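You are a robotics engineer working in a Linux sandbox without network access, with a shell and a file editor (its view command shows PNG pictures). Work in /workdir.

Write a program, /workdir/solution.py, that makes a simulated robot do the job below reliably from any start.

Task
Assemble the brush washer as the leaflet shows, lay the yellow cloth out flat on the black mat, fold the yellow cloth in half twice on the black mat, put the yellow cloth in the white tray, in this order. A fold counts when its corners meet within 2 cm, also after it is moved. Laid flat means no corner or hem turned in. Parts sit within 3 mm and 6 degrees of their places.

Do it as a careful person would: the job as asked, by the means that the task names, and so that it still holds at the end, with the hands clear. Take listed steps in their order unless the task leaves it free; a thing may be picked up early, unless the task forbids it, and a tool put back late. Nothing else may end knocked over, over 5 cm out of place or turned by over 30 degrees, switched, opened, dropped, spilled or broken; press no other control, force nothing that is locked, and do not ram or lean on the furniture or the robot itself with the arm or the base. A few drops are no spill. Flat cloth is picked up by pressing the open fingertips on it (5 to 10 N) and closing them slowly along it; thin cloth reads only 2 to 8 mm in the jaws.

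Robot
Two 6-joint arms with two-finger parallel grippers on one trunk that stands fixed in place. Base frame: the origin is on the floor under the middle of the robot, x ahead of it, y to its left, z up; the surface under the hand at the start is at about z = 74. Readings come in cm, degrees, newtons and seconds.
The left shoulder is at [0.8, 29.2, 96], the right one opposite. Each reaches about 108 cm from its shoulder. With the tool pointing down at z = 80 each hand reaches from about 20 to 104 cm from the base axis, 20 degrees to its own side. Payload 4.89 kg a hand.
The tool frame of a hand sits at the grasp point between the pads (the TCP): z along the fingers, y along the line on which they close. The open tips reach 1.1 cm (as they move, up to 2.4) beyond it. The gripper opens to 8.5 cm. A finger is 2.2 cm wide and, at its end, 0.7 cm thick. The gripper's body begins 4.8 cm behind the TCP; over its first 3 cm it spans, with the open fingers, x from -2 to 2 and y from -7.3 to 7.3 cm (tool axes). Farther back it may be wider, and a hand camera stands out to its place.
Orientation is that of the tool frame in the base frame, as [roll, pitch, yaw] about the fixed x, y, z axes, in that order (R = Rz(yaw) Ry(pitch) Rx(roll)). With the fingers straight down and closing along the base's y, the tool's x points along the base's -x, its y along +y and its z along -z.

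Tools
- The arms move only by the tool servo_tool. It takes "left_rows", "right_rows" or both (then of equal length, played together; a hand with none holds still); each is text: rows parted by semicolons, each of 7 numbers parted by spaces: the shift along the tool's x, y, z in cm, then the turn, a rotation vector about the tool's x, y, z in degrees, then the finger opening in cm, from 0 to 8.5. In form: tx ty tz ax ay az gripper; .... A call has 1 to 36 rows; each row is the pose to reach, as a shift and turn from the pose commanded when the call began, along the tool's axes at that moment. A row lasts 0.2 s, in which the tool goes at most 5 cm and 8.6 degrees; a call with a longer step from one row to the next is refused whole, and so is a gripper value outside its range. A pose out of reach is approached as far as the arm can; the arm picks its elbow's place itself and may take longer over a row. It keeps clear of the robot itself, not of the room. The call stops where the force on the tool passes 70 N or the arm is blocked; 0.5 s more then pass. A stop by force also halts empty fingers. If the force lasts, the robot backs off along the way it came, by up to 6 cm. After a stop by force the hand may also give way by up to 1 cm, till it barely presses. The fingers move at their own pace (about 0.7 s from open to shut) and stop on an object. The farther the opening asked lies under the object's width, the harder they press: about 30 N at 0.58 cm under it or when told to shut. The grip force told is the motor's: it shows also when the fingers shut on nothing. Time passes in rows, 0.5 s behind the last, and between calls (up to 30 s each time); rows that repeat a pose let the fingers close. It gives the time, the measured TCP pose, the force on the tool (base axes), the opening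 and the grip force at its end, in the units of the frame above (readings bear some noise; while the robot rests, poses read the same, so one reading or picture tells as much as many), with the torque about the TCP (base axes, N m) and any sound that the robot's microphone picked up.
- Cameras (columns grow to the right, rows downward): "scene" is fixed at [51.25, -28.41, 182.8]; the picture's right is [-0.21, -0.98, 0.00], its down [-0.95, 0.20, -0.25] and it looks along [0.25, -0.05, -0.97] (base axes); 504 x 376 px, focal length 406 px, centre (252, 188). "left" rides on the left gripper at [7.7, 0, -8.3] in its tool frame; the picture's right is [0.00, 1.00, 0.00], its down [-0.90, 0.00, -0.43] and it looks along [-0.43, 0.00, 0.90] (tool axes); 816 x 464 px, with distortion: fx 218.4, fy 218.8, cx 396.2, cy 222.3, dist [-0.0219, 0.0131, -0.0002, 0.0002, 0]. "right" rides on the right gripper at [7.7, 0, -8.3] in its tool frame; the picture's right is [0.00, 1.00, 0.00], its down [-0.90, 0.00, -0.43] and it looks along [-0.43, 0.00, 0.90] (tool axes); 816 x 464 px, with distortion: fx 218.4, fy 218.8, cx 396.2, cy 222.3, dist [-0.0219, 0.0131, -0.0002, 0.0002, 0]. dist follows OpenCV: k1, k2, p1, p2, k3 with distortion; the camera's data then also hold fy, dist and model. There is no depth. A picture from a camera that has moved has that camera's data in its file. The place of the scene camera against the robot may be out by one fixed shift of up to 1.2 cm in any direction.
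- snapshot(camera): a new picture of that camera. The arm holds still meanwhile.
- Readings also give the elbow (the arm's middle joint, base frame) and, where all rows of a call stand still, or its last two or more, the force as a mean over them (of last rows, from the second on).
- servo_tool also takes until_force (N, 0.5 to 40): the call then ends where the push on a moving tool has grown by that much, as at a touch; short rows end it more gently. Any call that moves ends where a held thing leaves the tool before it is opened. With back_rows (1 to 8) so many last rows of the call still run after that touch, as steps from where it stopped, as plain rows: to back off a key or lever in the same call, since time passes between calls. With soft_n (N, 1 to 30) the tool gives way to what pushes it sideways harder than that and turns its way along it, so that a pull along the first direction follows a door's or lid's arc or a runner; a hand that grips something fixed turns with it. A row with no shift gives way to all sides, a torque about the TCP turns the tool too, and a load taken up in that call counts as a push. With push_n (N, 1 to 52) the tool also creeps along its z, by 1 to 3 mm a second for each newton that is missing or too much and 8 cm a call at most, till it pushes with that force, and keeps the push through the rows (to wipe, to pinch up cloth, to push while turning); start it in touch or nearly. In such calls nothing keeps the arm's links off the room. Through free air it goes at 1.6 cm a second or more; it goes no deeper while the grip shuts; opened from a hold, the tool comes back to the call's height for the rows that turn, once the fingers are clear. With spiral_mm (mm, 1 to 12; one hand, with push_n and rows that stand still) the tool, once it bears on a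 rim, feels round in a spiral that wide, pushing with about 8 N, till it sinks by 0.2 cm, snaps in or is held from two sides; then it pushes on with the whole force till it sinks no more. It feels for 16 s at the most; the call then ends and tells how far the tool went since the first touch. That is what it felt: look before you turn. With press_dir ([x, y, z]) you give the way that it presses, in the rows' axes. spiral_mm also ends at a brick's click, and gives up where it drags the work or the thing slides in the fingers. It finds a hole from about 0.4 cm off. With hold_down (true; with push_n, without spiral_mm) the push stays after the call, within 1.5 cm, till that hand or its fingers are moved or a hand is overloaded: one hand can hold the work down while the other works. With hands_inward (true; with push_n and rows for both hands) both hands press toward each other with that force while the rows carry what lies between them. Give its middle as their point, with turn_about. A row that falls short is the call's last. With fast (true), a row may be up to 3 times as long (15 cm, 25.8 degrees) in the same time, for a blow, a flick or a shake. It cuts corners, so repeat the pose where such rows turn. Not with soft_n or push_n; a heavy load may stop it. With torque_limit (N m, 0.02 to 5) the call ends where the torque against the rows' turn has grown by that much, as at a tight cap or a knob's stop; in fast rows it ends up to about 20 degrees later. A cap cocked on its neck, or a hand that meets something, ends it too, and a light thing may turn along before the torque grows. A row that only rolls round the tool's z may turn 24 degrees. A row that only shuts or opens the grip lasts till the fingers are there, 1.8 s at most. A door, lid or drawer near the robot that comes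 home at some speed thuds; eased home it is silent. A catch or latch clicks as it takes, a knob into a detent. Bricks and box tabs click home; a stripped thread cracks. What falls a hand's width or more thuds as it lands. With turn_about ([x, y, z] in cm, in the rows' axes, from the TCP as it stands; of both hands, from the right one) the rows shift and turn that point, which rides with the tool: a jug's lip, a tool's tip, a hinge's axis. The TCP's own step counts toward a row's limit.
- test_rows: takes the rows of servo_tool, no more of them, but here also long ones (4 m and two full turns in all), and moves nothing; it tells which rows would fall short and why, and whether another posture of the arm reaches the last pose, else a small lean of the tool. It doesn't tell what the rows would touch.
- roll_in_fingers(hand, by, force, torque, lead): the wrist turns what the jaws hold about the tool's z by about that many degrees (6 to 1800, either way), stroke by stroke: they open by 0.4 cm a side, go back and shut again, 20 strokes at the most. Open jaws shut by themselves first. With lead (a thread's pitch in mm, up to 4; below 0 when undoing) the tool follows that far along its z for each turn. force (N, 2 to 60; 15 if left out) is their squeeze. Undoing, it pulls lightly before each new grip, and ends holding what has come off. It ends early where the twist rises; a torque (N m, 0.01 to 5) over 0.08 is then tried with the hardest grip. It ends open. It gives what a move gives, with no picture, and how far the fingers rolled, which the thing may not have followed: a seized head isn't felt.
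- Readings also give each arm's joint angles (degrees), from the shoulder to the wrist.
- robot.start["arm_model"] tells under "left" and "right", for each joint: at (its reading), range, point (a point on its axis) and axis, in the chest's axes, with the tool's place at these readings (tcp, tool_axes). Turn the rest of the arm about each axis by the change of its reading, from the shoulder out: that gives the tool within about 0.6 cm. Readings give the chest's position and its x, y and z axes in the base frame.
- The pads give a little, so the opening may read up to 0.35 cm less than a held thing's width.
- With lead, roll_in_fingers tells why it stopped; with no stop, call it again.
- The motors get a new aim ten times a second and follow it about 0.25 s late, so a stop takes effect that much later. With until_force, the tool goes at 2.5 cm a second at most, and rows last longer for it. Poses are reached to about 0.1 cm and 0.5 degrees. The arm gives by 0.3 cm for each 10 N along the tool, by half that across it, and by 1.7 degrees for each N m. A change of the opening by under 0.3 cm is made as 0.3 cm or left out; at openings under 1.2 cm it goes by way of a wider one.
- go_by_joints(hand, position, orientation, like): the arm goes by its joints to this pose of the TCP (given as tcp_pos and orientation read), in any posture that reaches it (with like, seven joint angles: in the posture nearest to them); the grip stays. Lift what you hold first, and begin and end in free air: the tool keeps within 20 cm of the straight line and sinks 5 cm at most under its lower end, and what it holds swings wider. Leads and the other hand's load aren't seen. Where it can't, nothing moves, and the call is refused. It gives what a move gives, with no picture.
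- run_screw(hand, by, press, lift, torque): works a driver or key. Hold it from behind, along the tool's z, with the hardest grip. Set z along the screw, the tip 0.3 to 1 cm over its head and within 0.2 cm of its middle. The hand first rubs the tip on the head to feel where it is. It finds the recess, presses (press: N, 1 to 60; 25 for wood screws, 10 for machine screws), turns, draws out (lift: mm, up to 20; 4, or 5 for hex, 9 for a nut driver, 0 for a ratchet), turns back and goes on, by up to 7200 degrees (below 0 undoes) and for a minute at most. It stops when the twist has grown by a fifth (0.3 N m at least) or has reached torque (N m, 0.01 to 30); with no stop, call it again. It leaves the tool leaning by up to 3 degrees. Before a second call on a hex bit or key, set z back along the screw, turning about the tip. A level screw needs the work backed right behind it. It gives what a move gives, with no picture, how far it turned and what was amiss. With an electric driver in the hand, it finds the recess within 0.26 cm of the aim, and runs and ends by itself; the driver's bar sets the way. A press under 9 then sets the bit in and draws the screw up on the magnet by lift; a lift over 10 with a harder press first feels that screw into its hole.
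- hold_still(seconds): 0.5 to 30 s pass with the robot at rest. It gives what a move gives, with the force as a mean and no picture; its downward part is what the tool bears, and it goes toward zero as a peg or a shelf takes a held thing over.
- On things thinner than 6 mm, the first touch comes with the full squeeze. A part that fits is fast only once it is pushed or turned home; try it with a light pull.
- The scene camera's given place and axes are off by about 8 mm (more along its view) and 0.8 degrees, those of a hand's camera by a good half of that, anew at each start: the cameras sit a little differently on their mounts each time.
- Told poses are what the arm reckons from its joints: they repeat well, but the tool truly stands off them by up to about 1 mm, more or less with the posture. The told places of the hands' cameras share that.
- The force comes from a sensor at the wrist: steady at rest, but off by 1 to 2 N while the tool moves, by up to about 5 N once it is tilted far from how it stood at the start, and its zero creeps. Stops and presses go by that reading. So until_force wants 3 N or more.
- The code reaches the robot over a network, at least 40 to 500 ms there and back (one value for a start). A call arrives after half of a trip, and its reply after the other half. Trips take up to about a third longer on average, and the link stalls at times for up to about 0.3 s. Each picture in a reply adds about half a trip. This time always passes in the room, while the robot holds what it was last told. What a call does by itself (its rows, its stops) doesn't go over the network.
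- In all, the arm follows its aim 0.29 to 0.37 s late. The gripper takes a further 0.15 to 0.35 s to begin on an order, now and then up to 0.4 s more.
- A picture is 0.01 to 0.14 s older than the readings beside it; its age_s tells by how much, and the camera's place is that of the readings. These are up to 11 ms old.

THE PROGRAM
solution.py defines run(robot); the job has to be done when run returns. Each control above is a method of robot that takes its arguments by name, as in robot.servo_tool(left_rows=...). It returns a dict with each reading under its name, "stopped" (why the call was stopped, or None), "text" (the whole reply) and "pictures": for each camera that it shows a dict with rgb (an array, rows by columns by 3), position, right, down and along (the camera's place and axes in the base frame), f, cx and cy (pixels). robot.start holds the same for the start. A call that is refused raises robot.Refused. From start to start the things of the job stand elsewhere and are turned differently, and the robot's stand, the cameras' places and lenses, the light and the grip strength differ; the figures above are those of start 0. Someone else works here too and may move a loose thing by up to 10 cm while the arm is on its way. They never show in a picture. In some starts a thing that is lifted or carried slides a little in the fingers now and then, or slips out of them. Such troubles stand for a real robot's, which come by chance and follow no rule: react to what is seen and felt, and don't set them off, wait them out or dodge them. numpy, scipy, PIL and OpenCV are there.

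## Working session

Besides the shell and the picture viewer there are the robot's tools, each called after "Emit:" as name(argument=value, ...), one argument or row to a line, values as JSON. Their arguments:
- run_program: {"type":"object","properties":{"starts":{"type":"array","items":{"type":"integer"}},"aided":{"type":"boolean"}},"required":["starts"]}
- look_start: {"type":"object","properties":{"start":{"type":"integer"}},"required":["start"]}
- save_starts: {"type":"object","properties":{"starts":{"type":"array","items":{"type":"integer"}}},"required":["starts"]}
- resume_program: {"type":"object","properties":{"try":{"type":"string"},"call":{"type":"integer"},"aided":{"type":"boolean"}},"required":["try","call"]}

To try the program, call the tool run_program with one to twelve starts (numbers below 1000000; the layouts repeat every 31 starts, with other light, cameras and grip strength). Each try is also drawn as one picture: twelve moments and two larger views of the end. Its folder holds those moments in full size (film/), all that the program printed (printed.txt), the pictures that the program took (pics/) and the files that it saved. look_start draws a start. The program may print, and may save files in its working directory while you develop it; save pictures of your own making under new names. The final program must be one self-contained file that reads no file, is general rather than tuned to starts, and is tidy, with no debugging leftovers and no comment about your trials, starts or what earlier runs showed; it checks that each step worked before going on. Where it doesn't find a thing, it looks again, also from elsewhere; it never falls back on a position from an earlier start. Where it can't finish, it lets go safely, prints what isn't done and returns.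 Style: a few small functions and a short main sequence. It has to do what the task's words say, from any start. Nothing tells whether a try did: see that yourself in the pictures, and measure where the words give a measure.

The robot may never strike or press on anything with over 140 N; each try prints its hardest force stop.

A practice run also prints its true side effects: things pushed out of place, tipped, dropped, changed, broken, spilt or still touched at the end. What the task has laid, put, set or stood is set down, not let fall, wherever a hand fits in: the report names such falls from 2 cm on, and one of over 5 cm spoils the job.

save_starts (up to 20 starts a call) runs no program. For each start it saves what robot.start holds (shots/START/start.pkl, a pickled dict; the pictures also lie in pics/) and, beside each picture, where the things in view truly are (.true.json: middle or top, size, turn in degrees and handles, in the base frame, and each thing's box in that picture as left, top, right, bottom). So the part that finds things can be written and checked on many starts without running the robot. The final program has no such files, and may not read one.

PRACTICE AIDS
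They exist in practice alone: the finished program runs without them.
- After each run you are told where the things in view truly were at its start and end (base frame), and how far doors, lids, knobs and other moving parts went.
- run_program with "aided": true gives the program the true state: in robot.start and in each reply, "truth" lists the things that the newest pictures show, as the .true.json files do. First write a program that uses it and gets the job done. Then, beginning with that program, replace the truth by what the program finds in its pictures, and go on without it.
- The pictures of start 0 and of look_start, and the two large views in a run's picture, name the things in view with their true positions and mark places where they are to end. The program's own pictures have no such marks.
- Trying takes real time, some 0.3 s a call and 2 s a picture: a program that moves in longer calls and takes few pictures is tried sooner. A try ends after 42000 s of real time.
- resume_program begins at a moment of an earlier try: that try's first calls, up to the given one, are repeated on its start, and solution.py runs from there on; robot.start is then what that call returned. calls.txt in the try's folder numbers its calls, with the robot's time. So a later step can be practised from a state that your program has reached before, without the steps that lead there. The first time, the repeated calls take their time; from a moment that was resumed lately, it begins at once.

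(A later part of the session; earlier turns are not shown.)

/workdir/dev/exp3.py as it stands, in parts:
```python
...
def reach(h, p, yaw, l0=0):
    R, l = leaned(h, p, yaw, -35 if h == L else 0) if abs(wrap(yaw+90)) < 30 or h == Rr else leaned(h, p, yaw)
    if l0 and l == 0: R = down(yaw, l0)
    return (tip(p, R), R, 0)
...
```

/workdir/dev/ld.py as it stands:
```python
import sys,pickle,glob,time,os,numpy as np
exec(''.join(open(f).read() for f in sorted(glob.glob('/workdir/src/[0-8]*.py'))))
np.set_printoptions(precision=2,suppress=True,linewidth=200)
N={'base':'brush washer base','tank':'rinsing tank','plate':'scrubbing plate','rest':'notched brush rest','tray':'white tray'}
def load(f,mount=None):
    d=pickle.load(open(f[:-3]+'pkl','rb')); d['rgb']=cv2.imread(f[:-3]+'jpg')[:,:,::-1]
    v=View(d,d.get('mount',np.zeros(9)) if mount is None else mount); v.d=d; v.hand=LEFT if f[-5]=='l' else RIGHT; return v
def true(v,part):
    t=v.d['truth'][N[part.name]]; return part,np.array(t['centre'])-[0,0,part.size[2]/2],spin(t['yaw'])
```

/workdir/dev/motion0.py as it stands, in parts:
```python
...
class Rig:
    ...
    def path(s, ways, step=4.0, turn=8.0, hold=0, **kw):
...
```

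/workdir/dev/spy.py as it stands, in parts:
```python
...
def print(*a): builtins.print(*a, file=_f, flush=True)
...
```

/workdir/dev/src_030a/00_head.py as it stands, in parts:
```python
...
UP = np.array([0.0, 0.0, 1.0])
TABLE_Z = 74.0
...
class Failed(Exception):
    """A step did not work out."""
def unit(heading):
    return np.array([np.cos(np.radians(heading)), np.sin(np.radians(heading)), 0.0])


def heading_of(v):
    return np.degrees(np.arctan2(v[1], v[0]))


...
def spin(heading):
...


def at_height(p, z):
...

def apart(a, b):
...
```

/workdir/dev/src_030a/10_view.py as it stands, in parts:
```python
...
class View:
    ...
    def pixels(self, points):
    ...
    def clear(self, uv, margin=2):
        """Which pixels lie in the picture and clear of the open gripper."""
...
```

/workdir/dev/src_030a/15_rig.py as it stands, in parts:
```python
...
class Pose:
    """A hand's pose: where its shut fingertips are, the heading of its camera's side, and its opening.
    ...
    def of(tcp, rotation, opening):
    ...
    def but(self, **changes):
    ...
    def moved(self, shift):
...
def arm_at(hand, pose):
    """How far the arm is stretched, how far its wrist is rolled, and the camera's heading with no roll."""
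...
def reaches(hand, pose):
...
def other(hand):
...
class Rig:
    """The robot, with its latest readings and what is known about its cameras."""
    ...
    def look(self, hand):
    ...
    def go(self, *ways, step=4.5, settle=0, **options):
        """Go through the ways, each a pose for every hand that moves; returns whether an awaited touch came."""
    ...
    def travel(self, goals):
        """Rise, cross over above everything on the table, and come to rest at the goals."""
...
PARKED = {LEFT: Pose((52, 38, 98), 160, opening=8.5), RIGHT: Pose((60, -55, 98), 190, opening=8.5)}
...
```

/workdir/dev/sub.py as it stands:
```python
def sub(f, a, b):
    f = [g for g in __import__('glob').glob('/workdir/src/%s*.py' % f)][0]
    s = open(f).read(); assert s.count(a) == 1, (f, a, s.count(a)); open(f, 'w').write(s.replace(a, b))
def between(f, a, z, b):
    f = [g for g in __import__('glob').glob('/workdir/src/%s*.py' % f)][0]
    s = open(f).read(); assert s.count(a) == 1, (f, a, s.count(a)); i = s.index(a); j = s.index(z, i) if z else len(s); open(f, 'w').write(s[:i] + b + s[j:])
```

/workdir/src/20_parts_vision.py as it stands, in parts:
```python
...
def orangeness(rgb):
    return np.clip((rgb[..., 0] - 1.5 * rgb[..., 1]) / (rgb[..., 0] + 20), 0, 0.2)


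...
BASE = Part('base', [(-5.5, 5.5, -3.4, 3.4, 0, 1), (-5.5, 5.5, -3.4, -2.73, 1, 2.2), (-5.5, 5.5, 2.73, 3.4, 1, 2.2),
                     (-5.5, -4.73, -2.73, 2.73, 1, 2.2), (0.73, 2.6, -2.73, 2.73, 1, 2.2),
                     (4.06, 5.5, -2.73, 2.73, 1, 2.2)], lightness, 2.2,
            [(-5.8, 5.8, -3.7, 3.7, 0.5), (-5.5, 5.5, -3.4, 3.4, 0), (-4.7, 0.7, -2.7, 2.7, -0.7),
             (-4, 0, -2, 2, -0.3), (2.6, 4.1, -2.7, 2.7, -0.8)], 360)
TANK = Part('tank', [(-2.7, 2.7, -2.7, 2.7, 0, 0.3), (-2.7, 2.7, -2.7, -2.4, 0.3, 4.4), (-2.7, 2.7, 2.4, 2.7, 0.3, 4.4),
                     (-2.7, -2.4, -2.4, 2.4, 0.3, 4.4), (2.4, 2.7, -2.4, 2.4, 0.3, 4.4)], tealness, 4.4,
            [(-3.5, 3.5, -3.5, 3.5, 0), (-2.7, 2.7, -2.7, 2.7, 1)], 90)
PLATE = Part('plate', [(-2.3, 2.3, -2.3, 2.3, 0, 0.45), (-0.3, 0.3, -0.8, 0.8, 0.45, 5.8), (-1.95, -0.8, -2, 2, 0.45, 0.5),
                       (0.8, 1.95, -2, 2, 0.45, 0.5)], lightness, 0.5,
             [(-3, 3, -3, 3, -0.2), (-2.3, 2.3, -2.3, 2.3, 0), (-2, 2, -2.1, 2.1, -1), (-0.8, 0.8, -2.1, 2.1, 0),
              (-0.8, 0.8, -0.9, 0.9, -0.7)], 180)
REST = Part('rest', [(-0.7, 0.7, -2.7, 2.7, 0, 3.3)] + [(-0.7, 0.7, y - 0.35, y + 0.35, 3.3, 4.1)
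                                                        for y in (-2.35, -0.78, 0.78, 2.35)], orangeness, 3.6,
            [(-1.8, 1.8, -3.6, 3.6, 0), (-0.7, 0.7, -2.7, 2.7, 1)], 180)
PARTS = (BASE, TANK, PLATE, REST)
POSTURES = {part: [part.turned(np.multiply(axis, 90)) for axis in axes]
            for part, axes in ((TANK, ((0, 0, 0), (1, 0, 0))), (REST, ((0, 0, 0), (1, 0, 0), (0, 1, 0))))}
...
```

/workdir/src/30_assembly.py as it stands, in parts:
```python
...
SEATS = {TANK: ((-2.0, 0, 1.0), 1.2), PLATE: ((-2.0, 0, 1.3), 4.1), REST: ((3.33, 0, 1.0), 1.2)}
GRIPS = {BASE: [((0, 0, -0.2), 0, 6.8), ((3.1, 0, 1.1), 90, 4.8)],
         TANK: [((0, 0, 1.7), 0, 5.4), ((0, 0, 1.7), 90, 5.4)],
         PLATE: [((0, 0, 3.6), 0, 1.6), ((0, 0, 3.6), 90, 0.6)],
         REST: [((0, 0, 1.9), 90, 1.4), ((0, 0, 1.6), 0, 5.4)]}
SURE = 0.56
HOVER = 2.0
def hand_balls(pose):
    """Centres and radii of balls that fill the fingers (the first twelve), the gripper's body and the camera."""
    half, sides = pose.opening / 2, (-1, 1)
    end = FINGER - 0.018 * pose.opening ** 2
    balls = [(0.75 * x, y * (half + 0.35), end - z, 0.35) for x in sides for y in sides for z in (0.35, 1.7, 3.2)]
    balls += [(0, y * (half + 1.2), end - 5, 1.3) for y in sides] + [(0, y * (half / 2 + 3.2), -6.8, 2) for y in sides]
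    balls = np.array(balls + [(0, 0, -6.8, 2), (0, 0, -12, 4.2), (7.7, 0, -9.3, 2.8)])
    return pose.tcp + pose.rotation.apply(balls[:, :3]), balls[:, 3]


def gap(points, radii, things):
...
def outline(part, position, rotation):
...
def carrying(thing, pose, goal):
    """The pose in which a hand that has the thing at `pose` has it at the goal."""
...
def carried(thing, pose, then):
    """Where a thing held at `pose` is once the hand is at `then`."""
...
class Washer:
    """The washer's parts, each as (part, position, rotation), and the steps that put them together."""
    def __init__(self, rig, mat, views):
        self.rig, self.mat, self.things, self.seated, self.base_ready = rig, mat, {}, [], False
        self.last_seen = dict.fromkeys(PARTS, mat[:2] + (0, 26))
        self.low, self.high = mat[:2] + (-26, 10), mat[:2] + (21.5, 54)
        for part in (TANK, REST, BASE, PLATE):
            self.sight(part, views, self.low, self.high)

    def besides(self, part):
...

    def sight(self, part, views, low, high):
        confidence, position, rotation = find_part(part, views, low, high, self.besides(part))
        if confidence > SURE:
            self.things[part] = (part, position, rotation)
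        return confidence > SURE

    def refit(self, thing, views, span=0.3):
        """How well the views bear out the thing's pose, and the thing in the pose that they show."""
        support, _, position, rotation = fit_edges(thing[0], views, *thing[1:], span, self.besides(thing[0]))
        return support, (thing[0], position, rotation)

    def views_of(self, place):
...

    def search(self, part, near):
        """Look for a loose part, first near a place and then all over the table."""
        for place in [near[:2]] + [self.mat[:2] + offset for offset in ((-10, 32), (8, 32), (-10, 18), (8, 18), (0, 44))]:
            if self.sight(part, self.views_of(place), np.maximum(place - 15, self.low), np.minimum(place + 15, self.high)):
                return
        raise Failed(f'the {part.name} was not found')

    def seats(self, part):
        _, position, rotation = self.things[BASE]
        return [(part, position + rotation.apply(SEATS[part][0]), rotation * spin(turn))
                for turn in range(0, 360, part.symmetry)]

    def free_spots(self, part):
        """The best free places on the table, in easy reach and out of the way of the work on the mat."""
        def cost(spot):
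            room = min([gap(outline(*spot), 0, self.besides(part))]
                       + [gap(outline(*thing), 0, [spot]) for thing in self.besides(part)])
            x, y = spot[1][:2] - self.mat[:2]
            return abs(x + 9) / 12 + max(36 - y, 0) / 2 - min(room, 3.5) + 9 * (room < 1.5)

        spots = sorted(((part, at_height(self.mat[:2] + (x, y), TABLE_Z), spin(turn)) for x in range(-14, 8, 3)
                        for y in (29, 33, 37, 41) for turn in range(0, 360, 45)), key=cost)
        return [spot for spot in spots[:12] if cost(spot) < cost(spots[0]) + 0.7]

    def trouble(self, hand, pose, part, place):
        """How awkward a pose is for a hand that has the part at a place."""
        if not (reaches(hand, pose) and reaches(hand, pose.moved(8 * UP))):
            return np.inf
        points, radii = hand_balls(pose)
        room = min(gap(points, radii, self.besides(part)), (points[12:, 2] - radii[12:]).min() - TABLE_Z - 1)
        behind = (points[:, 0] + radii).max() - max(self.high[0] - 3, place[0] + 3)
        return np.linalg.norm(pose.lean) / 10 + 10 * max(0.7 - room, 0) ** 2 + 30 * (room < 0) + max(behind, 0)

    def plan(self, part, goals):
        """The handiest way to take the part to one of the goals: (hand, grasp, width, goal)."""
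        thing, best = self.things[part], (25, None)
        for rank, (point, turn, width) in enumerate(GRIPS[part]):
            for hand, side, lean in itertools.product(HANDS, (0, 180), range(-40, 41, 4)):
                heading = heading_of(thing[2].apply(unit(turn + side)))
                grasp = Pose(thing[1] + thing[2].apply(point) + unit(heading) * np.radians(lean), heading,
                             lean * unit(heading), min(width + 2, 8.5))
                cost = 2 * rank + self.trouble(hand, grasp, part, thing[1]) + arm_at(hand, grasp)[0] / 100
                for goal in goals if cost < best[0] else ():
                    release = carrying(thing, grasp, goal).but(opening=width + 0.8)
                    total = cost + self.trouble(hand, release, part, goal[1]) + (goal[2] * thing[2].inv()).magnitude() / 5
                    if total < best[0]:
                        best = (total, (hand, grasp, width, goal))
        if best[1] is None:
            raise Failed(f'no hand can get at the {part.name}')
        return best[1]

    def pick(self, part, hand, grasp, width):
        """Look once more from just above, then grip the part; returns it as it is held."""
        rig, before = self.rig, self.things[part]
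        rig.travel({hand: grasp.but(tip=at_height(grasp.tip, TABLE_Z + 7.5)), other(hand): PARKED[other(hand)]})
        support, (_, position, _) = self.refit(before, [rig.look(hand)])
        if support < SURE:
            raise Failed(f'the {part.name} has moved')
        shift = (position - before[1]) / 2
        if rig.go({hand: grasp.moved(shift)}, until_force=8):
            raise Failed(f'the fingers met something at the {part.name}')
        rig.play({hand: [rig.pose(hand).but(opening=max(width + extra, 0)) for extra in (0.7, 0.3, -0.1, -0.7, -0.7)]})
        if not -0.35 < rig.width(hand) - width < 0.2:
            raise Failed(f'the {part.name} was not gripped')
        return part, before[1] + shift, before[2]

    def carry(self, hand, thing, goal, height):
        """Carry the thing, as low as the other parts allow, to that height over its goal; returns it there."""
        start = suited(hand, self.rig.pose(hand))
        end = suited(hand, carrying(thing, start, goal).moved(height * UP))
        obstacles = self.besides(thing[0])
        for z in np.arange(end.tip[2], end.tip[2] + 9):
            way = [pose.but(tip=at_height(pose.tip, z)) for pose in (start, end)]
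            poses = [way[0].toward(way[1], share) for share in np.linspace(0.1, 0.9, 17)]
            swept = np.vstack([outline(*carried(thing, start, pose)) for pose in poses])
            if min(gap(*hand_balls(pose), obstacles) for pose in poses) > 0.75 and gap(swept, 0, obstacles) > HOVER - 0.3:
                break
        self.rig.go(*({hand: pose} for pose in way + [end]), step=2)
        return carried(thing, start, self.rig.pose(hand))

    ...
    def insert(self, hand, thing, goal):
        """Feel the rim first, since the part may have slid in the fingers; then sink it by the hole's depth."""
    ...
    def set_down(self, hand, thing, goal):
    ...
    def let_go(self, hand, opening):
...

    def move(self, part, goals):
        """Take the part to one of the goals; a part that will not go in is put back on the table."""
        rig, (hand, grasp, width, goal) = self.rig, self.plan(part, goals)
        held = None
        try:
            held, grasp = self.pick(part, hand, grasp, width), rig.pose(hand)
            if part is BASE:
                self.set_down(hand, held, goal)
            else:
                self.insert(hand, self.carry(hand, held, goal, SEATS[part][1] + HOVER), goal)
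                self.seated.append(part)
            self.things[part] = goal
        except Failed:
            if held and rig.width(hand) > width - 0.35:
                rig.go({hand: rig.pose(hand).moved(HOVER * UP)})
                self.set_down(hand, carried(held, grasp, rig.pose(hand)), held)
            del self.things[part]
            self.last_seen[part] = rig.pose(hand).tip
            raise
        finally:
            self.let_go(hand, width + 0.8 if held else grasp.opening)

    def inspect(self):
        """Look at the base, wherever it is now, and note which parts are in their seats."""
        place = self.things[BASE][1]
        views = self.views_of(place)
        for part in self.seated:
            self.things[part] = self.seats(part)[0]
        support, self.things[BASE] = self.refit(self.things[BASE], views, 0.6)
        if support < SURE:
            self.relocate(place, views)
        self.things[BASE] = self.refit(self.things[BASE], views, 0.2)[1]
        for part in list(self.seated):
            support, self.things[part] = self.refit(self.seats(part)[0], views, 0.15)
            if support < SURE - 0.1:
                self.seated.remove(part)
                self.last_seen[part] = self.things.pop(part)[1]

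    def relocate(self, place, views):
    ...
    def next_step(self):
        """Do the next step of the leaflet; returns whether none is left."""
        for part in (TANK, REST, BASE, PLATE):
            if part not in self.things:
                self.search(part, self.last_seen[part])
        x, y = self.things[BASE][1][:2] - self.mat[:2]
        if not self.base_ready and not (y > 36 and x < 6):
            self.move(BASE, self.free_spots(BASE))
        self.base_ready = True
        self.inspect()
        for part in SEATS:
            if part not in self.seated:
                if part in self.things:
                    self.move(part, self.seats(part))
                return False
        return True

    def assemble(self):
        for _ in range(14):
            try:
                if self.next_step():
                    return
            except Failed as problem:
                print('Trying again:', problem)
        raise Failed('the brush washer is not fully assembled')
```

```bash
cd /workdir && python3 - <<'E'
exec(open('dev/sub.py').read())
sub('20','np.clip((rgb[..., 0] - 1.5 * rgb[..., 1]) / (rgb[..., 0] + 20), 0, 0.2)','np.clip((rgb[..., 0] - 1.5 * rgb[..., 1] - 15) / (rgb[..., 0] + 20), 0, 0.12)')
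E
cat > dev/t_top4.py <<'E'
exec(open('/workdir/dev/ld.py').read())
from multiprocessing import Pool
def job(a):
    fs,part,find=a; part={'r':REST,'t':TANK}[part]; V=[load(f,load(sorted(glob.glob(os.path.dirname(f)+'/*_%s.jpg'%f[-5]))[-1]).mount) for f in fs]; t=V[-1].d['truth'].get(N[part.name])
    seen=[int(v.clear(v.pixels(np.array(t['centre'])))) for v in V]; place=np.array(t['centre']); t0=time.time()
    c,p,r=find(part,V,place[:2]-(15 if find is find_posture else 25),np.minimum(place[:2]+25,(100,21)),())
    if p is None: return '%s none seen%s'%(fs[0][14:-12],seen)
    return '%s %s seen%s z%.1f conf %.2f err %s up %s yaw%.0f %.1fs'%(fs[0][14:-12],part.name,''.join(map(str,seen)),t['centre'][2]-74,c,(p+r.apply([0,0,part.size[2]/2])-place).round(1),r.apply(UP).round(1),t['yaw'],time.time()-t0)
J=[]
for d in sorted(glob.glob('runs/023_start*')):
    fs=sorted(glob.glob(d+'/0*.jpg')); J+=[(fs[4:8],'r',find_part),(fs[6:8],'r',find_posture),(fs[6:8],'t',find_posture)][:2+(d[-1] in '046')]
for d,ks in (('023_start4',(32,34,39)),('023_start14',(28,32,43,48,53,57,68))):
    for k in ks: J.append(([glob.glob('runs/%s/%03d*.jpg'%(d,i))[0] for i in (k,k+1)],'r',find_posture))
cv2.setNumThreads(1)
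with Pool(2) as p: print('\n'.join(p.map(job,J)))
E
time python3 dev/t_top4.py
```

```text
10/004 rest seen0111 z2.0 conf 0.76 err [-0.1  0.   0. ] up [0. 0. 1.] yaw83 1.0s
10/006 rest seen11 z2.0 conf 0.82 err [-0.1  0.   0. ] up [0. 0. 1.] yaw83 2.0s
10/006 tank seen11 z2.2 conf 0.89 err [-0.1  0.   0. ] up [0. 0. 1.] yaw-106 1.8s
13/004 rest seen1111 z2.0 conf 0.72 err [-0.  -0.1  0. ] up [0. 0. 1.] yaw-48 0.9s
13/006 rest seen11 z2.0 conf 0.70 err [ 0.  -0.1  0. ] up [0. 0. 1.] yaw-48 2.1s
14/004 rest seen1111 z2.0 conf 0.70 err [ 0.  -0.2  0. ] up [0. 0. 1.] yaw134 0.7s
14/006 rest seen11 z2.0 conf 0.67 err [ 0.  -0.2  0. ] up [0. 0. 1.] yaw134 1.9s
14/006 tank seen11 z2.2 conf 0.92 err [ 0.  -0.2  0. ] up [0. 0. 1.] yaw-153 1.6s
2/004 rest seen1111 z2.0 conf 0.68 err [-0. -0.  0.] up [0. 0. 1.] yaw159 1.1s
2/006 rest seen11 z2.0 conf 0.63 err [0.1 0.  0. ] up [0. 0. 1.] yaw159 2.8s
20/004 rest seen1111 z2.0 conf 0.77 err [ 0.1 -0.   0. ] up [0. 0. 1.] yaw149 0.8s
20/006 rest seen11 z2.0 conf 0.76 err [ 0.1 -0.   0. ] up [0. 0. 1.] yaw149 2.0s
20/006 tank seen11 z2.2 conf 0.90 err [0.1 0.1 0. ] up [0. 0. 1.] yaw-132 1.4s
21/004 rest seen0111 z2.0 conf 0.76 err [-0. -0.  0.] up [0. 0. 1.] yaw63 0.9s
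21/006 rest seen11 z2.0 conf 0.71 err [-0. -0.  0.] up [0. 0. 1.] yaw63 1.8s
24/004 rest seen1111 z2.0 conf 0.74 err [-0.1  0.   0. ] up [0. 0. 1.] yaw97 0.9s
24/006 rest seen11 z2.0 conf 0.77 err [-0. -0.  0.] up [0. 0. 1.] yaw97 2.5s
24/006 tank seen11 z2.2 conf 0.90 err [ 0.1 -0.   0. ] up [0. 0. 1.] yaw-82 1.9s
25/004 rest seen0111 z2.0 conf 0.74 err [-0.1 -0.   0. ] up [0. 0. 1.] yaw-126 0.9s
25/006 rest seen11 z2.0 conf 0.73 err [-0.2 -0.   0. ] up [0. 0. 1.] yaw-126 2.1s
3/004 rest seen1111 z2.0 conf 0.70 err [-0.1 -0.1  0. ] up [0. 0. 1.] yaw18 0.9s
3/006 rest seen11 z2.0 conf 0.56 err [-0.9 -0.  -1.3] up [ 0.4 -0.9  0. ] yaw18 2.6s
30/004 rest seen1111 z2.0 conf 0.71 err [0.1 0.  0. ] up [0. 0. 1.] yaw21 1.0s
30/006 rest seen11 z2.0 conf 0.67 err [0.1 0.1 0. ] up [0. 0. 1.] yaw21 1.9s
30/006 tank seen11 z2.2 conf 0.90 err [0.2 0.1 0. ] up [0. 0. 1.] yaw46 1.0s
4/004 rest seen1111 z2.0 conf 0.68 err [-0. -0.  0.] up [0. 0. 1.] yaw134 0.9s
4/006 rest seen11 z2.0 conf 0.70 err [0. 0. 0.] up [0. 0. 1.] yaw134 2.3s
4/006 tank seen11 z2.2 conf 0.80 err [ 0. -0.  0.] up [0. 0. 1.] yaw67 2.0s
6/004 rest seen1111 z2.0 conf 0.70 err [0.  0.1 0. ] up [0. 0. 1.] yaw25 0.8s
6/006 rest seen11 z2.0 conf 0.68 err [0.1 0.1 0. ] up [0. 0. 1.] yaw25 1.6s
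6/006 none seen[0, 0]
4/032 rest seen11 z0.7 conf 0.87 err [ 0.1 -0.   0. ] up [-0.8  0.6  0. ] yaw146 2.2s
4/034 rest seen10 z0.7 conf 0.89 err [ 0.1 -0.   0. ] up [-0.8  0.6  0. ] yaw146 2.0s
4/039 rest seen11 z0.7 conf 0.88 err [ 0.1 -0.   0. ] up [-0.8  0.6  0. ] yaw146 1.8s
14/028 rest seen10 z2.7 conf 0.86 err [ 0.1 -0.2  0. ] up [0.2 1.  0. ] yaw166 1.3s
14/032 rest seen10 z2.7 conf 0.87 err [ 0.1 -0.2  0. ] up [0.3 1.  0. ] yaw166 1.3s
14/043 rest seen11 z2.7 conf 0.81 err [ 0.  -0.1  0. ] up [0.2 1.  0. ] yaw166 1.3s
14/048 rest seen11 z2.7 conf 0.81 err [ 0.  -0.1  0. ] up [0.2 1.  0. ] yaw166 1.3s
14/053 rest seen01 z2.7 conf 0.78 err [ 0.1 -0.1  0. ] up [0.2 1.  0. ] yaw166 1.3s
14/057 rest seen10 z2.7 conf 0.87 err [ 0.1 -0.2  0. ] up [0.3 1.  0. ] yaw166 1.3s
14/068 rest seen11 z2.7 conf 0.77 err [ 0. -0.  0.] up [0.2 1.  0. ] yaw166 1.3s
real	0m34.135s
user	1m3.242s
sys	0m0.910s
```

```bash
cd /workdir && ls runs/023_start4/film | head -20; python3 - <<'E'
import cv2,glob,numpy as np
ims=[cv2.imread(f) for f in ['start0/pics/000_scene.png']+[sorted(glob.glob('runs/023_start%d/film/*'%k))[0] for k in (4,14,21)]]
ims=[cv2.resize(i,(640,480)) for i in ims]; cv2.imwrite('viz/a.png',np.vstack([np.hstack(ims[:2]),np.hstack(ims[2:])]))
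E
```

```text
00_0s.png
01_28s.png
02_69s.png
03_94s.png
04_118s.png
05_150s.png
06_218s.png
07_277s.png
08_348s.png
09_435s.png
10_604s.png
11_682s.png
```

View /workdir/viz/a.png

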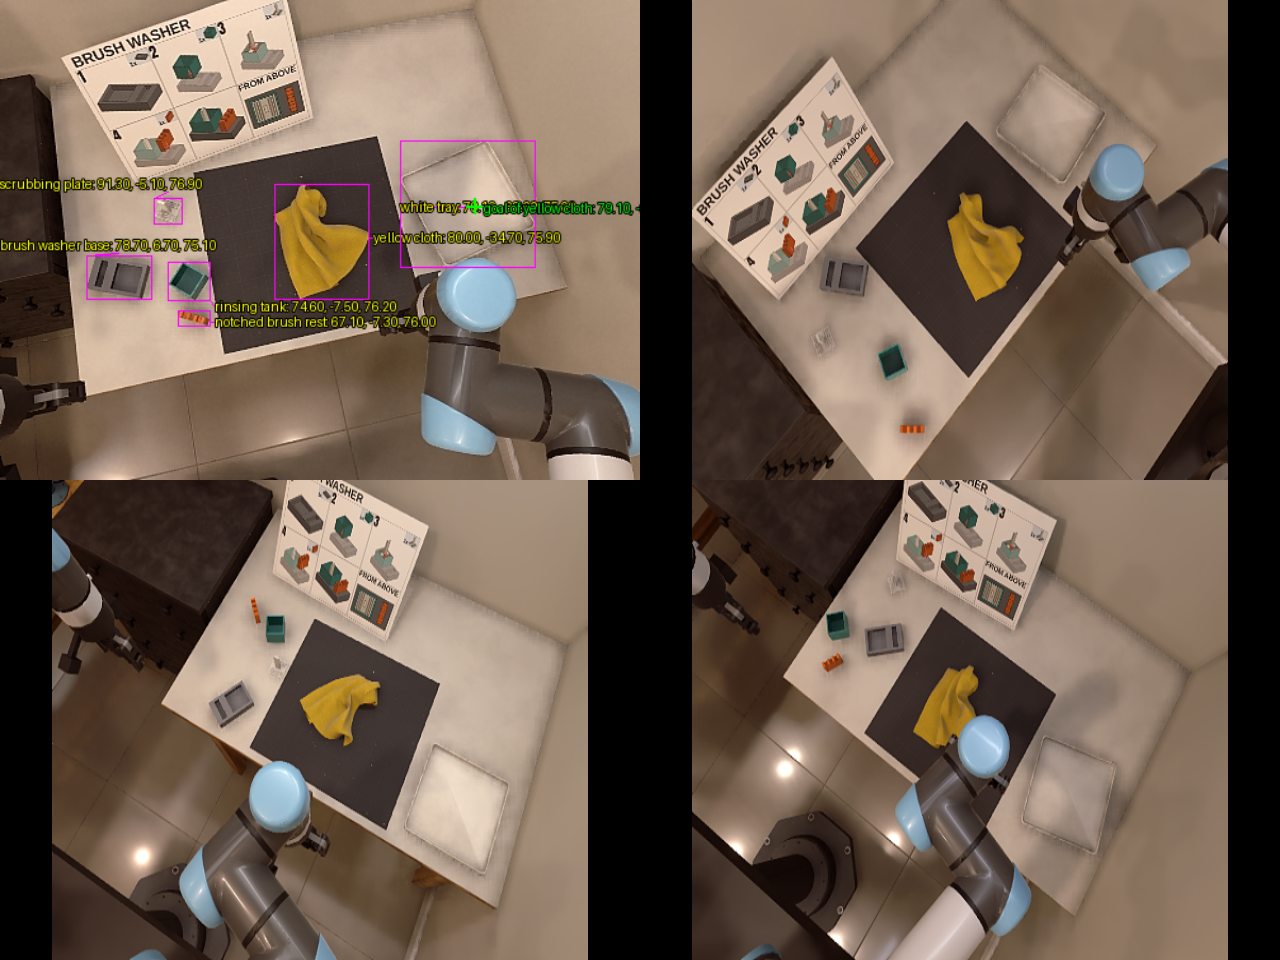

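```bash
cd /workdir && python3 - <<'E'
exec(open('dev/sub.py').read())
between('30','GRIPS = {','SURE =','''GRIPS = {BASE: [((0, 0, 1.0), 90, 6.8), ((3.1, 0, 2.3), 0, 4.8)],
         TANK: [((0, 0, 2.9), 90, 5.4), ((0, 0, 2.9), 0, 5.4)],
         PLATE: [((0, 0, 4.8), 90, 1.6), ((0, 0, 4.8), 0, 0.6)],
         REST: [((0, 0, 3.1), 0, 1.4), ((0, 0, 2.8), 90, 5.4)]}
''')
sub('30','''fill the fingers (the first twelve), the gripper's body and the camera."""''','''fill the fingers (the first twelve), the gripper, the camera and the wrist."""''')
sub('30','(7.7, 0, -9.3, 2.8)])','(7.7, 0, -9.3, 2.8), (0, 0, -24.2, 12)])')
sub('30','''self.mat, self.things, self.seated, self.base_ready = rig, mat, {}, [], False
        self.last_seen = dict.fromkeys(PARTS, mat[:2] + (0, 26))''','''self.mat, self.things, self.seated, self.base_ready = rig, mat, {}, [], False
        self.last_seen, self.misses = dict.fromkeys(PARTS, mat[:2] + (0, 26)), dict.fromkeys(PARTS, 0)''')
between('30','    def sight(','    def refit','''    def sight(self, part, views, low, high, find=find_part):
        confidence, position, rotation = find(part, views, low, high, self.besides(part))
        if confidence > SURE:
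            self.things[part] = (part, position, rotation)
        return confidence > SURE

    def forget(self, part):
        self.last_seen[part] = outline(*self.things.pop(part)).mean(0)[:2]

''')
between('30','    def search(','    def seats','''    def search(self, part, near):
        """Look for a loose part, first near a place and then all over the table; how it lies takes a closer look."""
        find = find_posture if part in POSTURES else find_part
        for place in [near[:2]] + [self.mat[:2] + offset for offset in ((-10, 32), (8, 32), (-10, 18), (8, 18), (0, 44))]:
            low, high = np.maximum(place - 15, self.low), np.minimum(place + 15, self.high)
            if self.sight(part, self.views_of(place), low, high, find) and part in POSTURES:
                self.forget(part)
                place = self.last_seen[part]
                self.sight(part, self.views_of(place), place - 4, place + 4, find)
            if part in self.things:
                return
        raise Failed(f'the {part.name} was not found')

''')
sub('30','''        return [spot for spot in spots[:12] if''','''        return [spot for spot in spots[:12 if part is BASE else 48] if''')
between('30','    def trouble','    def pick','''    def trouble(self, hand, pose, part, place):
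        """How awkward a pose is for a hand that has the part at a place; furniture stands behind and to the left."""
        if not (reaches(hand, pose) and reaches(hand, pose.moved(8 * UP))):
            return np.inf
        points, radii = hand_balls(pose)
        beside = (points[16:, :2] + radii[16:, None] > self.mat[:2] + (2, 48)).all(1)
        room = min(gap(points, radii, self.besides(part)), (points[16:, 2] - radii[16:] - 5.5 * beside).min() - TABLE_Z - 1)
        behind = (points[:-1, 0] + radii[:-1]).max() - max(self.high[0] - 3, place[0] + 3)
        return np.linalg.norm(pose.lean) / 10 + 10 * max(0.7 - room, 0) ** 2 + 30 * (room < 0) + max(behind, 0)

    def grasps(self, part):
        """The ways to grip the part as it lies, each as (rank, pose, width); misses change the favourite."""
        _, position, rotation = self.things[part]
        for rank, (point, turn, width) in enumerate(GRIPS[part]):
            closing, middle = rotation.apply(unit(turn)), position + rotation.apply(point)
            tip = at_height(middle, max(middle[2] - 1.2, TABLE_Z - 0.1))
            for side, lean in itertools.product((-90, 90), range(-60, 61, 4)) if abs(closing[2]) < 0.5 else ():
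                ahead = unit(heading_of(closing) + side)
                pose = Pose(tip + ahead * np.radians(lean), heading_of(ahead), lean * ahead, min(width + 2, 8.5))
                yield (rank + self.misses[part] // 2) % 2, pose, width

    def plan(self, part, goals):
        """The handiest way to take the part to one of the goals: (hand, grasp, width, goal)."""
        thing, best = self.things[part], (25, None)
        for (rank, grasp, width), hand in itertools.product(self.grasps(part), HANDS):
            cost = 2 * rank + self.trouble(hand, grasp, part, thing[1]) + arm_at(hand, grasp)[0] / 100
            for goal in goals if cost < best[0] else ():
                release = carrying(thing, grasp, goal).but(opening=width + 0.8)
                if np.linalg.norm(release.lean) > 61:
                    break
                total = cost + self.trouble(hand, release, part, goal[1]) + (goal[2] * thing[2].inv()).magnitude() / 5
                if total < best[0]:
                    best = (total, (hand, grasp, width, goal))
        if best[1] is None:
            raise Failed(f'no hand can get at the {part.name}')
        return best[1]

''')
sub('30','''        rig.travel({hand: grasp.but(tip=at_height(grasp.tip, TABLE_Z + 7.5)), other(hand): PARKED[other(hand)]})
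''','''        above = grasp.but(tip=at_height(grasp.tip, TABLE_Z + 7.5))
        viewing = above.but(lean=above.lean / max(np.linalg.norm(above.lean) / 20, 1))
        rig.travel({hand: viewing, other(hand): PARKED[other(hand)]})
''')
sub('30','''        if rig.go({hand: grasp.moved(shift)}, until_force=8):''','''        rig.go({hand: above.moved(shift)})
        if rig.go({hand: grasp.moved(shift)}, until_force=8):''')
sub('30','''            if min(gap(*hand_balls(pose), obstacles) for pose in poses) > 0.75 and gap(swept, 0, obstacles) > HOVER - 0.3:
''','''            room = min(gap(swept, 0, obstacles), swept[:, 2].min() - TABLE_Z + 0.3)
            if room > HOVER - 0.3 and min(gap(*hand_balls(pose), obstacles) for pose in poses) > 0.75:
''')
between('30','    def move(','    def inspect','''    def move(self, part, plan, seat=False):
        """Take the part to the plan's goal; a part that will not go into its seat is put back on the table."""
        rig, (hand, grasp, width, goal) = self.rig, plan
        held = None
        try:
            held, grasp = self.pick(part, hand, grasp, width), rig.pose(hand)
            if seat:
                self.insert(hand, self.carry(hand, held, goal, SEATS[part][1] + HOVER), goal)
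                self.seated.append(part)
            else:
                self.set_down(hand, held, goal)
            self.things[part] = goal
        except Failed:
            del self.things[part]
            self.misses[part] += 1
            if held and rig.width(hand) > width - 0.35:
                rig.go({hand: rig.pose(hand).moved(HOVER * UP)})
                self.set_down(hand, carried(held, grasp, rig.pose(hand)), held)
            self.last_seen[part] = rig.pose(hand).tip
            raise
        finally:
            self.let_go(hand, width + 0.8 if held else grasp.opening)

    def stand_up(self, part):
        """Turn a toppled part upright; one that lies awkwardly is first laid elsewhere, its top toward the robot."""
        (_, position, rotation), spots = self.things[part], self.free_spots(part)
        try:
            plan = self.plan(part, spots)
        except Failed:
            rotation = spin(180 - heading_of(rotation.apply(UP))) * rotation
            plan = self.plan(part, [(part, at_height(place + (2, 0, 0), position[2]), rotation) for _, place, _ in spots])
        self.move(part, plan)
        self.forget(part)

''')
sub('30','''                self.last_seen[part] = self.things.pop(part)[1]
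''','''                self.forget(part)
''')
between('30','        x, y = self.things[BASE][1][:2] - self.mat[:2]','    def assemble','''            if self.things[part][2].apply(UP)[2] < 0.5:
                self.stand_up(part)
                return False
        x, y = self.things[BASE][1][:2] - self.mat[:2]
        if not self.base_ready and not (y > 36 and x < 6):
            self.move(BASE, self.plan(BASE, self.free_spots(BASE)))
        self.base_ready = True
        self.inspect()
        for part in SEATS:
            if part not in self.seated:
                if part in self.things:
                    self.move(part, self.plan(part, self.seats(part)), seat=True)
                return False
        return True

''')
sub('30','for _ in range(14):','for _ in range(20):')
E
cat > dev/t_right.py <<'E'
# random toppled poses, kinematic only
exec(open('/workdir/dev/ld.py').read())
from multiprocessing import Pool
class R:
    Refused=KeyError
    def __init__(s):
        s.start={}; s.bad=set(); s.roll={}; s.low=99; s.held=0
        for h in HANDS: s.start.update({h+'_tcp_pos':PARKED[h].tcp,h+'_orientation':PARKED[h].rotation.as_euler('xyz',degrees=True),h+'_grip_width':8.5,h+'_ft_force':[0,0,0],h+'_moment':[0,0,0],'stopped':None})
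    def servo_tool(s,**kw):
        r=s.start=dict(s.start)
        for h in HANDS:
            if h+'_rows' not in kw: continue
            p0,R0=np.array(r[h+'_tcp_pos']),Rot.from_euler('xyz',r[h+'_orientation'],degrees=True); pl,Rl=p0,R0
            for a in [[float(x) for x in q.split()] for q in kw[h+'_rows'].split(';')]:
                p,Q=p0+R0.apply(a[:3]),R0*Rot.from_rotvec(a[3:6],degrees=True); assert np.linalg.norm(p-pl)<5 and (Rl.inv()*Q).magnitude()<np.radians(8.6); pl,Rl=p,Q
                P=Pose.of(p,Q,a[6]); e,ro,_=arm_at(h,P); b,rad=hand_balls(P); s.low=min(s.low,(b[12:,2]-rad[12:]).min()-74)
                if e>81.3: s.bad.add('stretch')
                if abs(ro)>174 or abs(ro-s.roll.get(h,ro))>90: s.bad.add('roll')
                s.roll[h]=ro
            r.update({h+'_tcp_pos':p,h+'_orientation':Q.as_euler('xyz',degrees=True),h+'_grip_width':max(a[6],s.held)})
        return r
Rig.look=lambda *a:None; Washer.sight=lambda *a:0; Washer.refit=lambda w,t,*a:(1,t)
def job(k):
    g=np.random.default_rng(k); mat=np.array([78.8,g.choice([-32.7,-37.7]),0]); r=R(); w=Washer(Rig(r),mat,[]); t0=time.time()
    w.things[BASE]=(BASE,at_height(mat[:2]+(g.uniform(-11,-3),g.uniform(36,40)),74),spin(g.uniform(0,360)))
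    part=TANK if k%5==0 else REST
    if part is REST:
        for p in (TANK,PLATE): w.things[p]=w.seats(p)[0]
    while 1:
        sh,foot,turn=POSTURES[part][1 if part is TANK else 1+k%2]; S=spin(g.uniform(0,360)); c=at_height(mat[:2]+(g.uniform(-18,16),g.uniform(22,44)),74)
        T=(part,c+S.apply(foot),S*turn)
        if gap(outline(*T),0,w.besides(part))>0.5: break
    s='%2d %s z%.1f at%s up%4.0f gap%.1f'%(k,part.name,foot[2],(c-mat)[:2].round(),heading_of(T[2].apply(UP)),gap(outline(*T),0,w.besides(part)))
    mv=w.move
    def move(part,plan):
        nonlocal s,T; h,gr,wd,T=plan; rel=carrying(w.things[part],gr,T); r.held=wd
        s+=' | %s %+.0f>%+.0f'%(h[0],gr.lean@unit(gr.heading),rel.lean@unit(rel.heading)); mv(part,plan); r.held=0
    w.move=move
    for i in range(3):
        w.things[part]=T
        try: w.stand_up(part)
        except Failed as e: s+=' FAIL %s'%e; break
        if T[2].apply(UP)[2]>.9: break
    return s+' low%.1f %s %.0fs'%(r.low,r.bad or '',time.time()-t0)
with Pool(2) as p: print('\n'.join(p.map(job,range(int(sys.argv[1])))))
E
time python3 dev/t_right.py 40
```

```text
 0 tank z2.7 at[13. 35.] up-157 gap13.3 | l -44>+46 low2.5  1s
 1 rest z0.7 at[ 1. 23.] up 147 gap5.6 | r +56>-34 low2.5  0s
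 2 rest z2.7 at[ 7. 26.] up 126 gap13.9 | r +44>-46 low0.6  1s
 3 rest z0.7 at[-3. 33.] up  34 gap2.4 FAIL no hand can get at the rest low99.0  1s
 4 rest z2.7 at[12. 34.] up -27 gap11.3 FAIL no hand can get at the rest low99.0  1s
 5 tank z2.7 at[-16.  44.] up -74 gap4.1 | r +56>-34 low3.0  1s
 6 rest z2.7 at[ 4. 37.] up -95 gap4.7 | r +60>-30 low3.6  1s
 7 rest z0.7 at[12. 22.] up 108 gap14.0 | r -32>+58 low2.3  0s
 8 rest z2.7 at[-14.  33.] up  44 gap6.5 | l +44>-46 low0.6  0s
 9 rest z0.7 at[13. 41.] up-102 gap15.3 | r +56>-34 low2.5  0s
10 tank z2.7 at[10. 43.] up-179 gap11.3 | r +60>-30 low3.7  1s
11 rest z0.7 at[14. 24.] up  53 gap16.4 FAIL no hand can get at the rest low99.0  0s
12 rest z2.7 at[-10.  37.] up  36 gap1.1 | r +24>+24 | l +48>-42 low1.5  1s
13 rest z0.7 at[14. 36.] up  28 gap11.7 | r -16>-16 | l +60>-30 low2.1  1s
14 rest z2.7 at[ 1. 39.] up 141 gap2.2 | l -40>+50 low2.8  1s
15 tank z2.7 at[11. 34.] up-169 gap6.3 | r -44>+46 low2.5  0s
16 rest z2.7 at[-17.  41.] up 134 gap2.3 | l +52>-38 low2.3  1s
17 rest z0.7 at[ 7. 22.] up-140 gap14.8 | r +52>-38 low2.0  1s
18 rest z2.7 at[-2. 25.] up 118 gap7.0 | l +48>-42 low1.5  0s
19 rest z0.7 at[ 6. 39.] up 112 gap1.9 | l +44>-46 low0.3  0s
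20 tank z2.7 at[-16.  24.] up  57 gap6.4 | r -32>+58 low2.4  1s
21 rest z0.7 at[15. 31.] up-133 gap13.7 | r +56>-34 low2.5  0s
22 rest z2.7 at[16. 41.] up  75 gap17.9 FAIL no hand can get at the rest low99.0  0s
23 rest z0.7 at[11. 26.] up-125 gap12.3 | r +56>-34 low2.5  0s
24 rest z2.7 at[ 1. 41.] up 113 gap2.5 | l +48>-42 low1.5  1s
25 tank z2.7 at[-14.  27.] up-167 gap2.2 | r -44>+46 low2.5  1s
26 rest z2.7 at[ 1. 36.] up-157 gap4.1 | r -36>+54 low2.6  0s
27 rest z0.7 at[ 9. 22.] up -25 gap13.4 | r +0>+0 | l +0>+0 | l +0>+0 low2.5  2s
28 rest z2.7 at[10. 40.] up  29 gap6.0 | l +12>+12 | r +48>-42 low1.5  0s
29 rest z0.7 at[-17.  31.] up  47 gap4.6 | l +44>-46 low0.3  0s
30 tank z2.7 at[11. 29.] up-168 gap11.2 | r -44>+46 low2.5  0s
31 rest z0.7 at[-17.  23.] up-116 gap10.3 | r +56>-34 low2.5  1s
32 rest z2.7 at[15. 43.] up 157 gap16.5 | r +48>-42 low1.5  0s
33 rest z0.7 at[-16.  24.] up  87 gap8.5 | l +56>-34 low2.5  1s
34 rest z2.7 at[ 9. 41.] up  84 gap6.0 | l +44>-46 low0.6  0s
35 tank z2.7 at[-18.  32.] up -55 gap4.5 | r -40>+50 low2.9  0s
36 rest z2.7 at[-1. 34.] up 156 gap1.6 | r -32>+58 low2.4  0s
37 rest z0.7 at[-12.  24.] up  23 gap4.3 | l -32>+58 low2.3  0s
38 rest z2.7 at[-17.  40.] up-114 gap2.1 | r +52>-38 low2.3  1s
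39 rest z0.7 at[ 9. 25.] up-151 gap9.4 | r +56>-34 low2.5  0s
real	0m11.555s
user	0m21.809s
sys	0m0.119s
```

```bash
cd /workdir && python3 - <<'E'
exec(open('dev/sub.py').read())
sub('30','- 5.5 * beside).min() - TABLE_Z - 1)','- 4.5 * beside).min() - TABLE_Z - 2)')
sub('30','''            rotation = spin(180 - heading_of(rotation.apply(UP))) * rotation
            plan = self.plan(part, [(part, at_height(place + (2, 0, 0), position[2]), rotation) for _, place, _ in spots])
''','''            lying = spin(-heading_of(rotation.apply(UP))) * rotation
            plan = self.plan(part, [(part, at_height(p - r.apply([2, 0, 0]), position[2]), r * lying)
                                    for _, p, r in spots if r.apply(unit(0))[0] < 0.1 and apart(p, position) > 4])
''')
sub('30','is first laid elsewhere, its top toward the robot."""','is first laid elsewhere, in easier reach."""')
s=open('dev/t_right.py').read()
s=s.replace("rel.lean@unit(rel.heading));","rel.lean@unit(rel.heading))+('%s%.0f'%((T[1]-mat)[:2].round(),heading_of(T[2].apply(UP))) if T[2].apply(UP)[2]<.5 else '');")
open('dev/t_right.py','w').write(s)
E
time python3 dev/t_right.py 200 | grep 'FAIL\||.*|\|{'
```

```text
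 3 rest z0.7 at[-3. 33.] up  34 gap2.4 | r +52>+52[ 4. 35.]90 | l +0>+0[ 4. 39.]90 FAIL no hand can get at the rest low1.3  1s
 4 rest z2.7 at[12. 34.] up -27 gap11.3 | r -16>-16[ 7. 39.]90 | l +44>-46 low0.6  1s
11 rest z0.7 at[14. 24.] up  53 gap16.4 | r -12>-12[ 7. 35.]90 | l +0>+0[ 7. 39.]90 FAIL no hand can get at the rest low2.5  1s
12 rest z2.7 at[-10.  37.] up  36 gap1.1 | r -24>-24[-14.  39.]90 | l +60>-30 low3.6  1s
13 rest z0.7 at[14. 36.] up  28 gap11.7 | r -16>-16[-14.  35.]90 | l +56>-34 low2.5  1s
19 rest z0.7 at[ 6. 39.] up 112 gap1.9 | l +0>+0[-13.  40.]135 | l +52>-38 low2.0  1s
22 rest z2.7 at[16. 41.] up  75 gap17.9 | r +40>+40[ 4. 35.]90 | l +48>-42 low1.5  1s
27 rest z0.7 at[ 9. 22.] up -25 gap13.4 | r +0>+0[ 1. 43.]-90 | r -32>+58 low2.3  1s
28 rest z2.7 at[10. 40.] up  29 gap6.0 | l +12>+12[-12.  37.]180 | r +48>-42 low1.5  1s
29 rest z0.7 at[-17.  31.] up  47 gap4.6 | r +0>+0[ 4. 35.]90 | l +0>+0[ 4. 39.]90 | l +0>+0[-12.  37.]180 low2.5  2s
42 rest z2.7 at[15. 39.] up -56 gap16.3 | l -20>-20[ 4. 39.]-90 | r +60>-30 low3.6  1s
43 rest z0.7 at[12. 28.] up -16 gap15.9 | r -8>-8[-2. 43.]-90 | r +60>-30 low2.1  1s
44 rest z2.7 at[11. 26.] up -32 gap15.0 | r -4>-4[ 4. 39.]-90 | r +60>-30 low3.6  1s
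45 tank z2.7 at[ 8. 40.] up  94 gap7.7 | l -4>-4[ 4. 39.]90 FAIL no hand can get at the tank low4.2  0s
50 tank z2.7 at[ 4. 23.] up  -5 gap7.8 | r +0>+0[ 7. 39.]-90 | r +60>-30 low3.7  1s
51 rest z0.7 at[ 9. 25.] up -33 gap13.7 | r +0>+0[ 4. 39.]-90 | r +56>-34 low2.5  1s
53 rest z0.7 at[ 5. 40.] up  38 gap1.8 | l +0>+0[ 7. 39.]90 | l +0>+0[-13.  40.]135 | l +52>-38 low2.0  1s
54 rest z2.7 at[13. 42.] up -44 gap14.1 | l -8>-8[ 4. 43.]-90 | r +60>-30 low3.6  1s
56 rest z2.7 at[ 2. 28.] up  39 gap10.9 | r +0>+0[ 1. 35.]90 | l +48>-42 low1.5  1s
59 rest z0.7 at[-13.  22.] up  67 gap9.7 | r +0>+0[-13.  40.]135 | l +52>-38 low2.0  1s
61 rest z0.7 at[16. 44.] up 156 gap13.1 | l -8>-8[-13.  40.]135 | l +56>-34 low2.5  1s
66 rest z2.7 at[11. 24.] up  80 gap14.9 | r +0>+0[-14.  39.]90 | l +60>-30 low3.6  1s
73 rest z0.7 at[11. 38.] up  61 gap10.3 | r -12>-12[ 4. 35.]90 | l +0>+0[ 4. 39.]90 FAIL no hand can get at the rest low2.5  1s
78 rest z2.7 at[ 1. 30.] up  44 gap2.6 | r +0>+0[-14.  35.]90 | l +60>-30 low3.6  1s
82 rest z2.7 at[14. 27.] up  57 gap13.5 | r -12>-12[-13.  40.]135 | l +52>-38 low2.3  1s
83 rest z0.7 at[ 1. 37.] up 176 gap4.5 | r +0>+0[ 0. 41.]180 | r -32>+58 low2.3  1s
84 rest z2.7 at[ 7. 36.] up  -8 gap2.6 | r -4>-4[-13.  38.]-135 | r +52>-38 low2.3  1s
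86 rest z2.7 at[ 9. 43.] up  43 gap11.6 | l -4>-4[ 1. 39.]90 | l +44>-46 low0.6  1s
91 rest z0.7 at[13. 28.] up -59 gap10.4 | r -28>-28[-14.  39.]-90 | r +56>-34 low2.4  1s
97 rest z0.7 at[ 7. 23.] up  65 gap11.7 | r +0>+0[ 5. 36.]135 | l -32>+58 low2.3  1s
98 rest z2.7 at[-8. 31.] up -74 gap1.1 | r -20>-20[-14.  39.]-90 | r +60>-30 low3.6  1s
101 rest z0.7 at[13. 41.] up 106 gap12.3 | l -8>-8[ 4. 35.]90 | l +0>+0[ 7. 39.]90 | l +0>+0[ 2. 36.]135 low2.5  1s
104 rest z2.7 at[ 8. 38.] up  45 gap5.0 | r +8>+8[-14.  39.]90 | l +60>-30 low3.6  1s
110 tank z2.7 at[12. 24.] up  -4 gap14.4 | r +0>+0[ 7. 39.]-90 | r +60>-30 low3.7  1s
112 rest z2.7 at[10. 43.] up -72 gap8.0 | l +0>+0[-12.  37.]-180 | l +48>-42 low1.5  1s
123 rest z0.7 at[10. 42.] up  63 gap11.6 | l +0>+0[ 1. 35.]90 | l +0>+0[ 1. 39.]90 | l +0>+0[ 7. 35.]90 low2.5  1s
125 tank z2.7 at[ 9. 39.] up -54 gap6.9 | l +0>+0[ 7. 39.]-90 | r +60>-30 low3.7  0s
131 rest z0.7 at[16. 42.] up  29 gap12.8 | l +20>+20[-13.  40.]135 | l +52>-38 low2.0  1s
134 rest z2.7 at[ 9. 39.] up  19 gap10.3 | r -12>-12[ 4. 39.]90 | l +44>-46 low0.6  1s
137 rest z0.7 at[-2. 35.] up 168 gap0.6 | l +8>+8[ 6. 37.]180 | l +0>+0[ 6. 41.]180 | l +0>+0[ 6. 37.]180 low2.5  1s
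139 rest z0.7 at[-15.  39.] up -18 gap0.6 | l +0>+0[ 7. 39.]-90 | r +56>-34 low2.5  1s
141 rest z0.7 at[ 2. 30.] up-166 gap0.6 FAIL no hand can get at the rest low99.0  0s
148 rest z2.7 at[14. 41.] up  49 gap13.4 | l -28>-28[-13.  40.]135 | l +52>-38 low2.3  1s
149 rest z0.7 at[ 6. 32.] up  -3 gap9.3 | r +0>+0[ 1. 39.]-90 | r +56>-34 low2.5  1s
155 tank z2.7 at[ 7. 27.] up  -1 gap8.5 | r +0>+0[-13.  42.]-135 | l -40>+50 low2.9  0s
156 rest z2.7 at[ 8. 43.] up   2 gap11.8 | l +0>+0[ 1. 39.]90 | l +44>-46 low0.6  0s
159 rest z0.7 at[-13.  29.] up -33 gap1.2 | r -4>-4[ 4. 39.]-90 | r +56>-34 low2.5  1s
161 rest z0.7 at[ 4. 42.] up -16 gap3.8 | l +0>+0[-13.  38.]-135 | r +56>-34 low2.5  1s
164 rest z2.7 at[15. 34.] up -27 gap16.3 | r -24>-24[ 4. 35.]90 | l +48>-42 low1.5  1s
167 rest z0.7 at[13. 29.] up -70 gap14.5 | l +36>+36[-13.  40.]135 | l +52>-38 low2.0  1s
170 tank z2.7 at[15. 23.] up -23 gap15.6 | r -8>-8[-14.  43.]-90 | r +52>-38 low2.1  1s
173 rest z0.7 at[ 4. 39.] up 122 gap1.5 | l +8>+8[ 7. 39.]90 FAIL no hand can get at the rest low2.6  1s
174 rest z2.7 at[ 0. 43.] up -49 gap0.9 FAIL no hand can get at the rest low99.0  0s
176 rest z2.7 at[ 4. 26.] up  42 gap13.0 | r +0>+0[ 2. 36.]135 | l +52>-38 low2.3  1s
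177 rest z0.7 at[-3. 24.] up   7 gap8.6 | r +0>+0[ 4. 35.]90 | l +0>+0[ 4. 39.]90 FAIL no hand can get at the rest low2.5  1s
178 rest z2.7 at[ 2. 40.] up  10 gap7.5 | l +0>+0[ 4. 35.]90 | l +48>-42 low1.5  1s
180 tank z2.7 at[-0. 29.] up -26 gap2.7 | r +0>+0[ 4. 39.]-90 | r +60>-30 low3.7  0s
182 rest z2.7 at[ 5. 43.] up   0 gap8.6 | l +0>+0[ 4. 35.]90 | l +48>-42 low1.5  0s
188 rest z2.7 at[ 4. 35.] up  16 gap4.4 | l +0>+0[ 7. 35.]90 | l +48>-42 low1.5  1s
189 rest z0.7 at[-17.  26.] up  51 gap6.2 | r +0>+0[ 1. 39.]90 FAIL no hand can get at the rest low2.5  1s
193 rest z0.7 at[ 1. 33.] up  24 gap4.5 | r +0>+0[ 4. 35.]90 | l +0>+0[ 4. 39.]90 FAIL no hand can get at the rest low2.5  1s
194 rest z2.7 at[15. 29.] up  78 gap13.4 | r -20>-20[-12.  41.]180 | l +48>-42 low1.5  1s
197 rest z0.7 at[12. 44.] up 116 gap8.9 | l -8>-8[ 8. 36.]135 | l -36>+54 low2.5  1s
real	0m52.619s
user	1m38.699s
sys	0m0.144s
```

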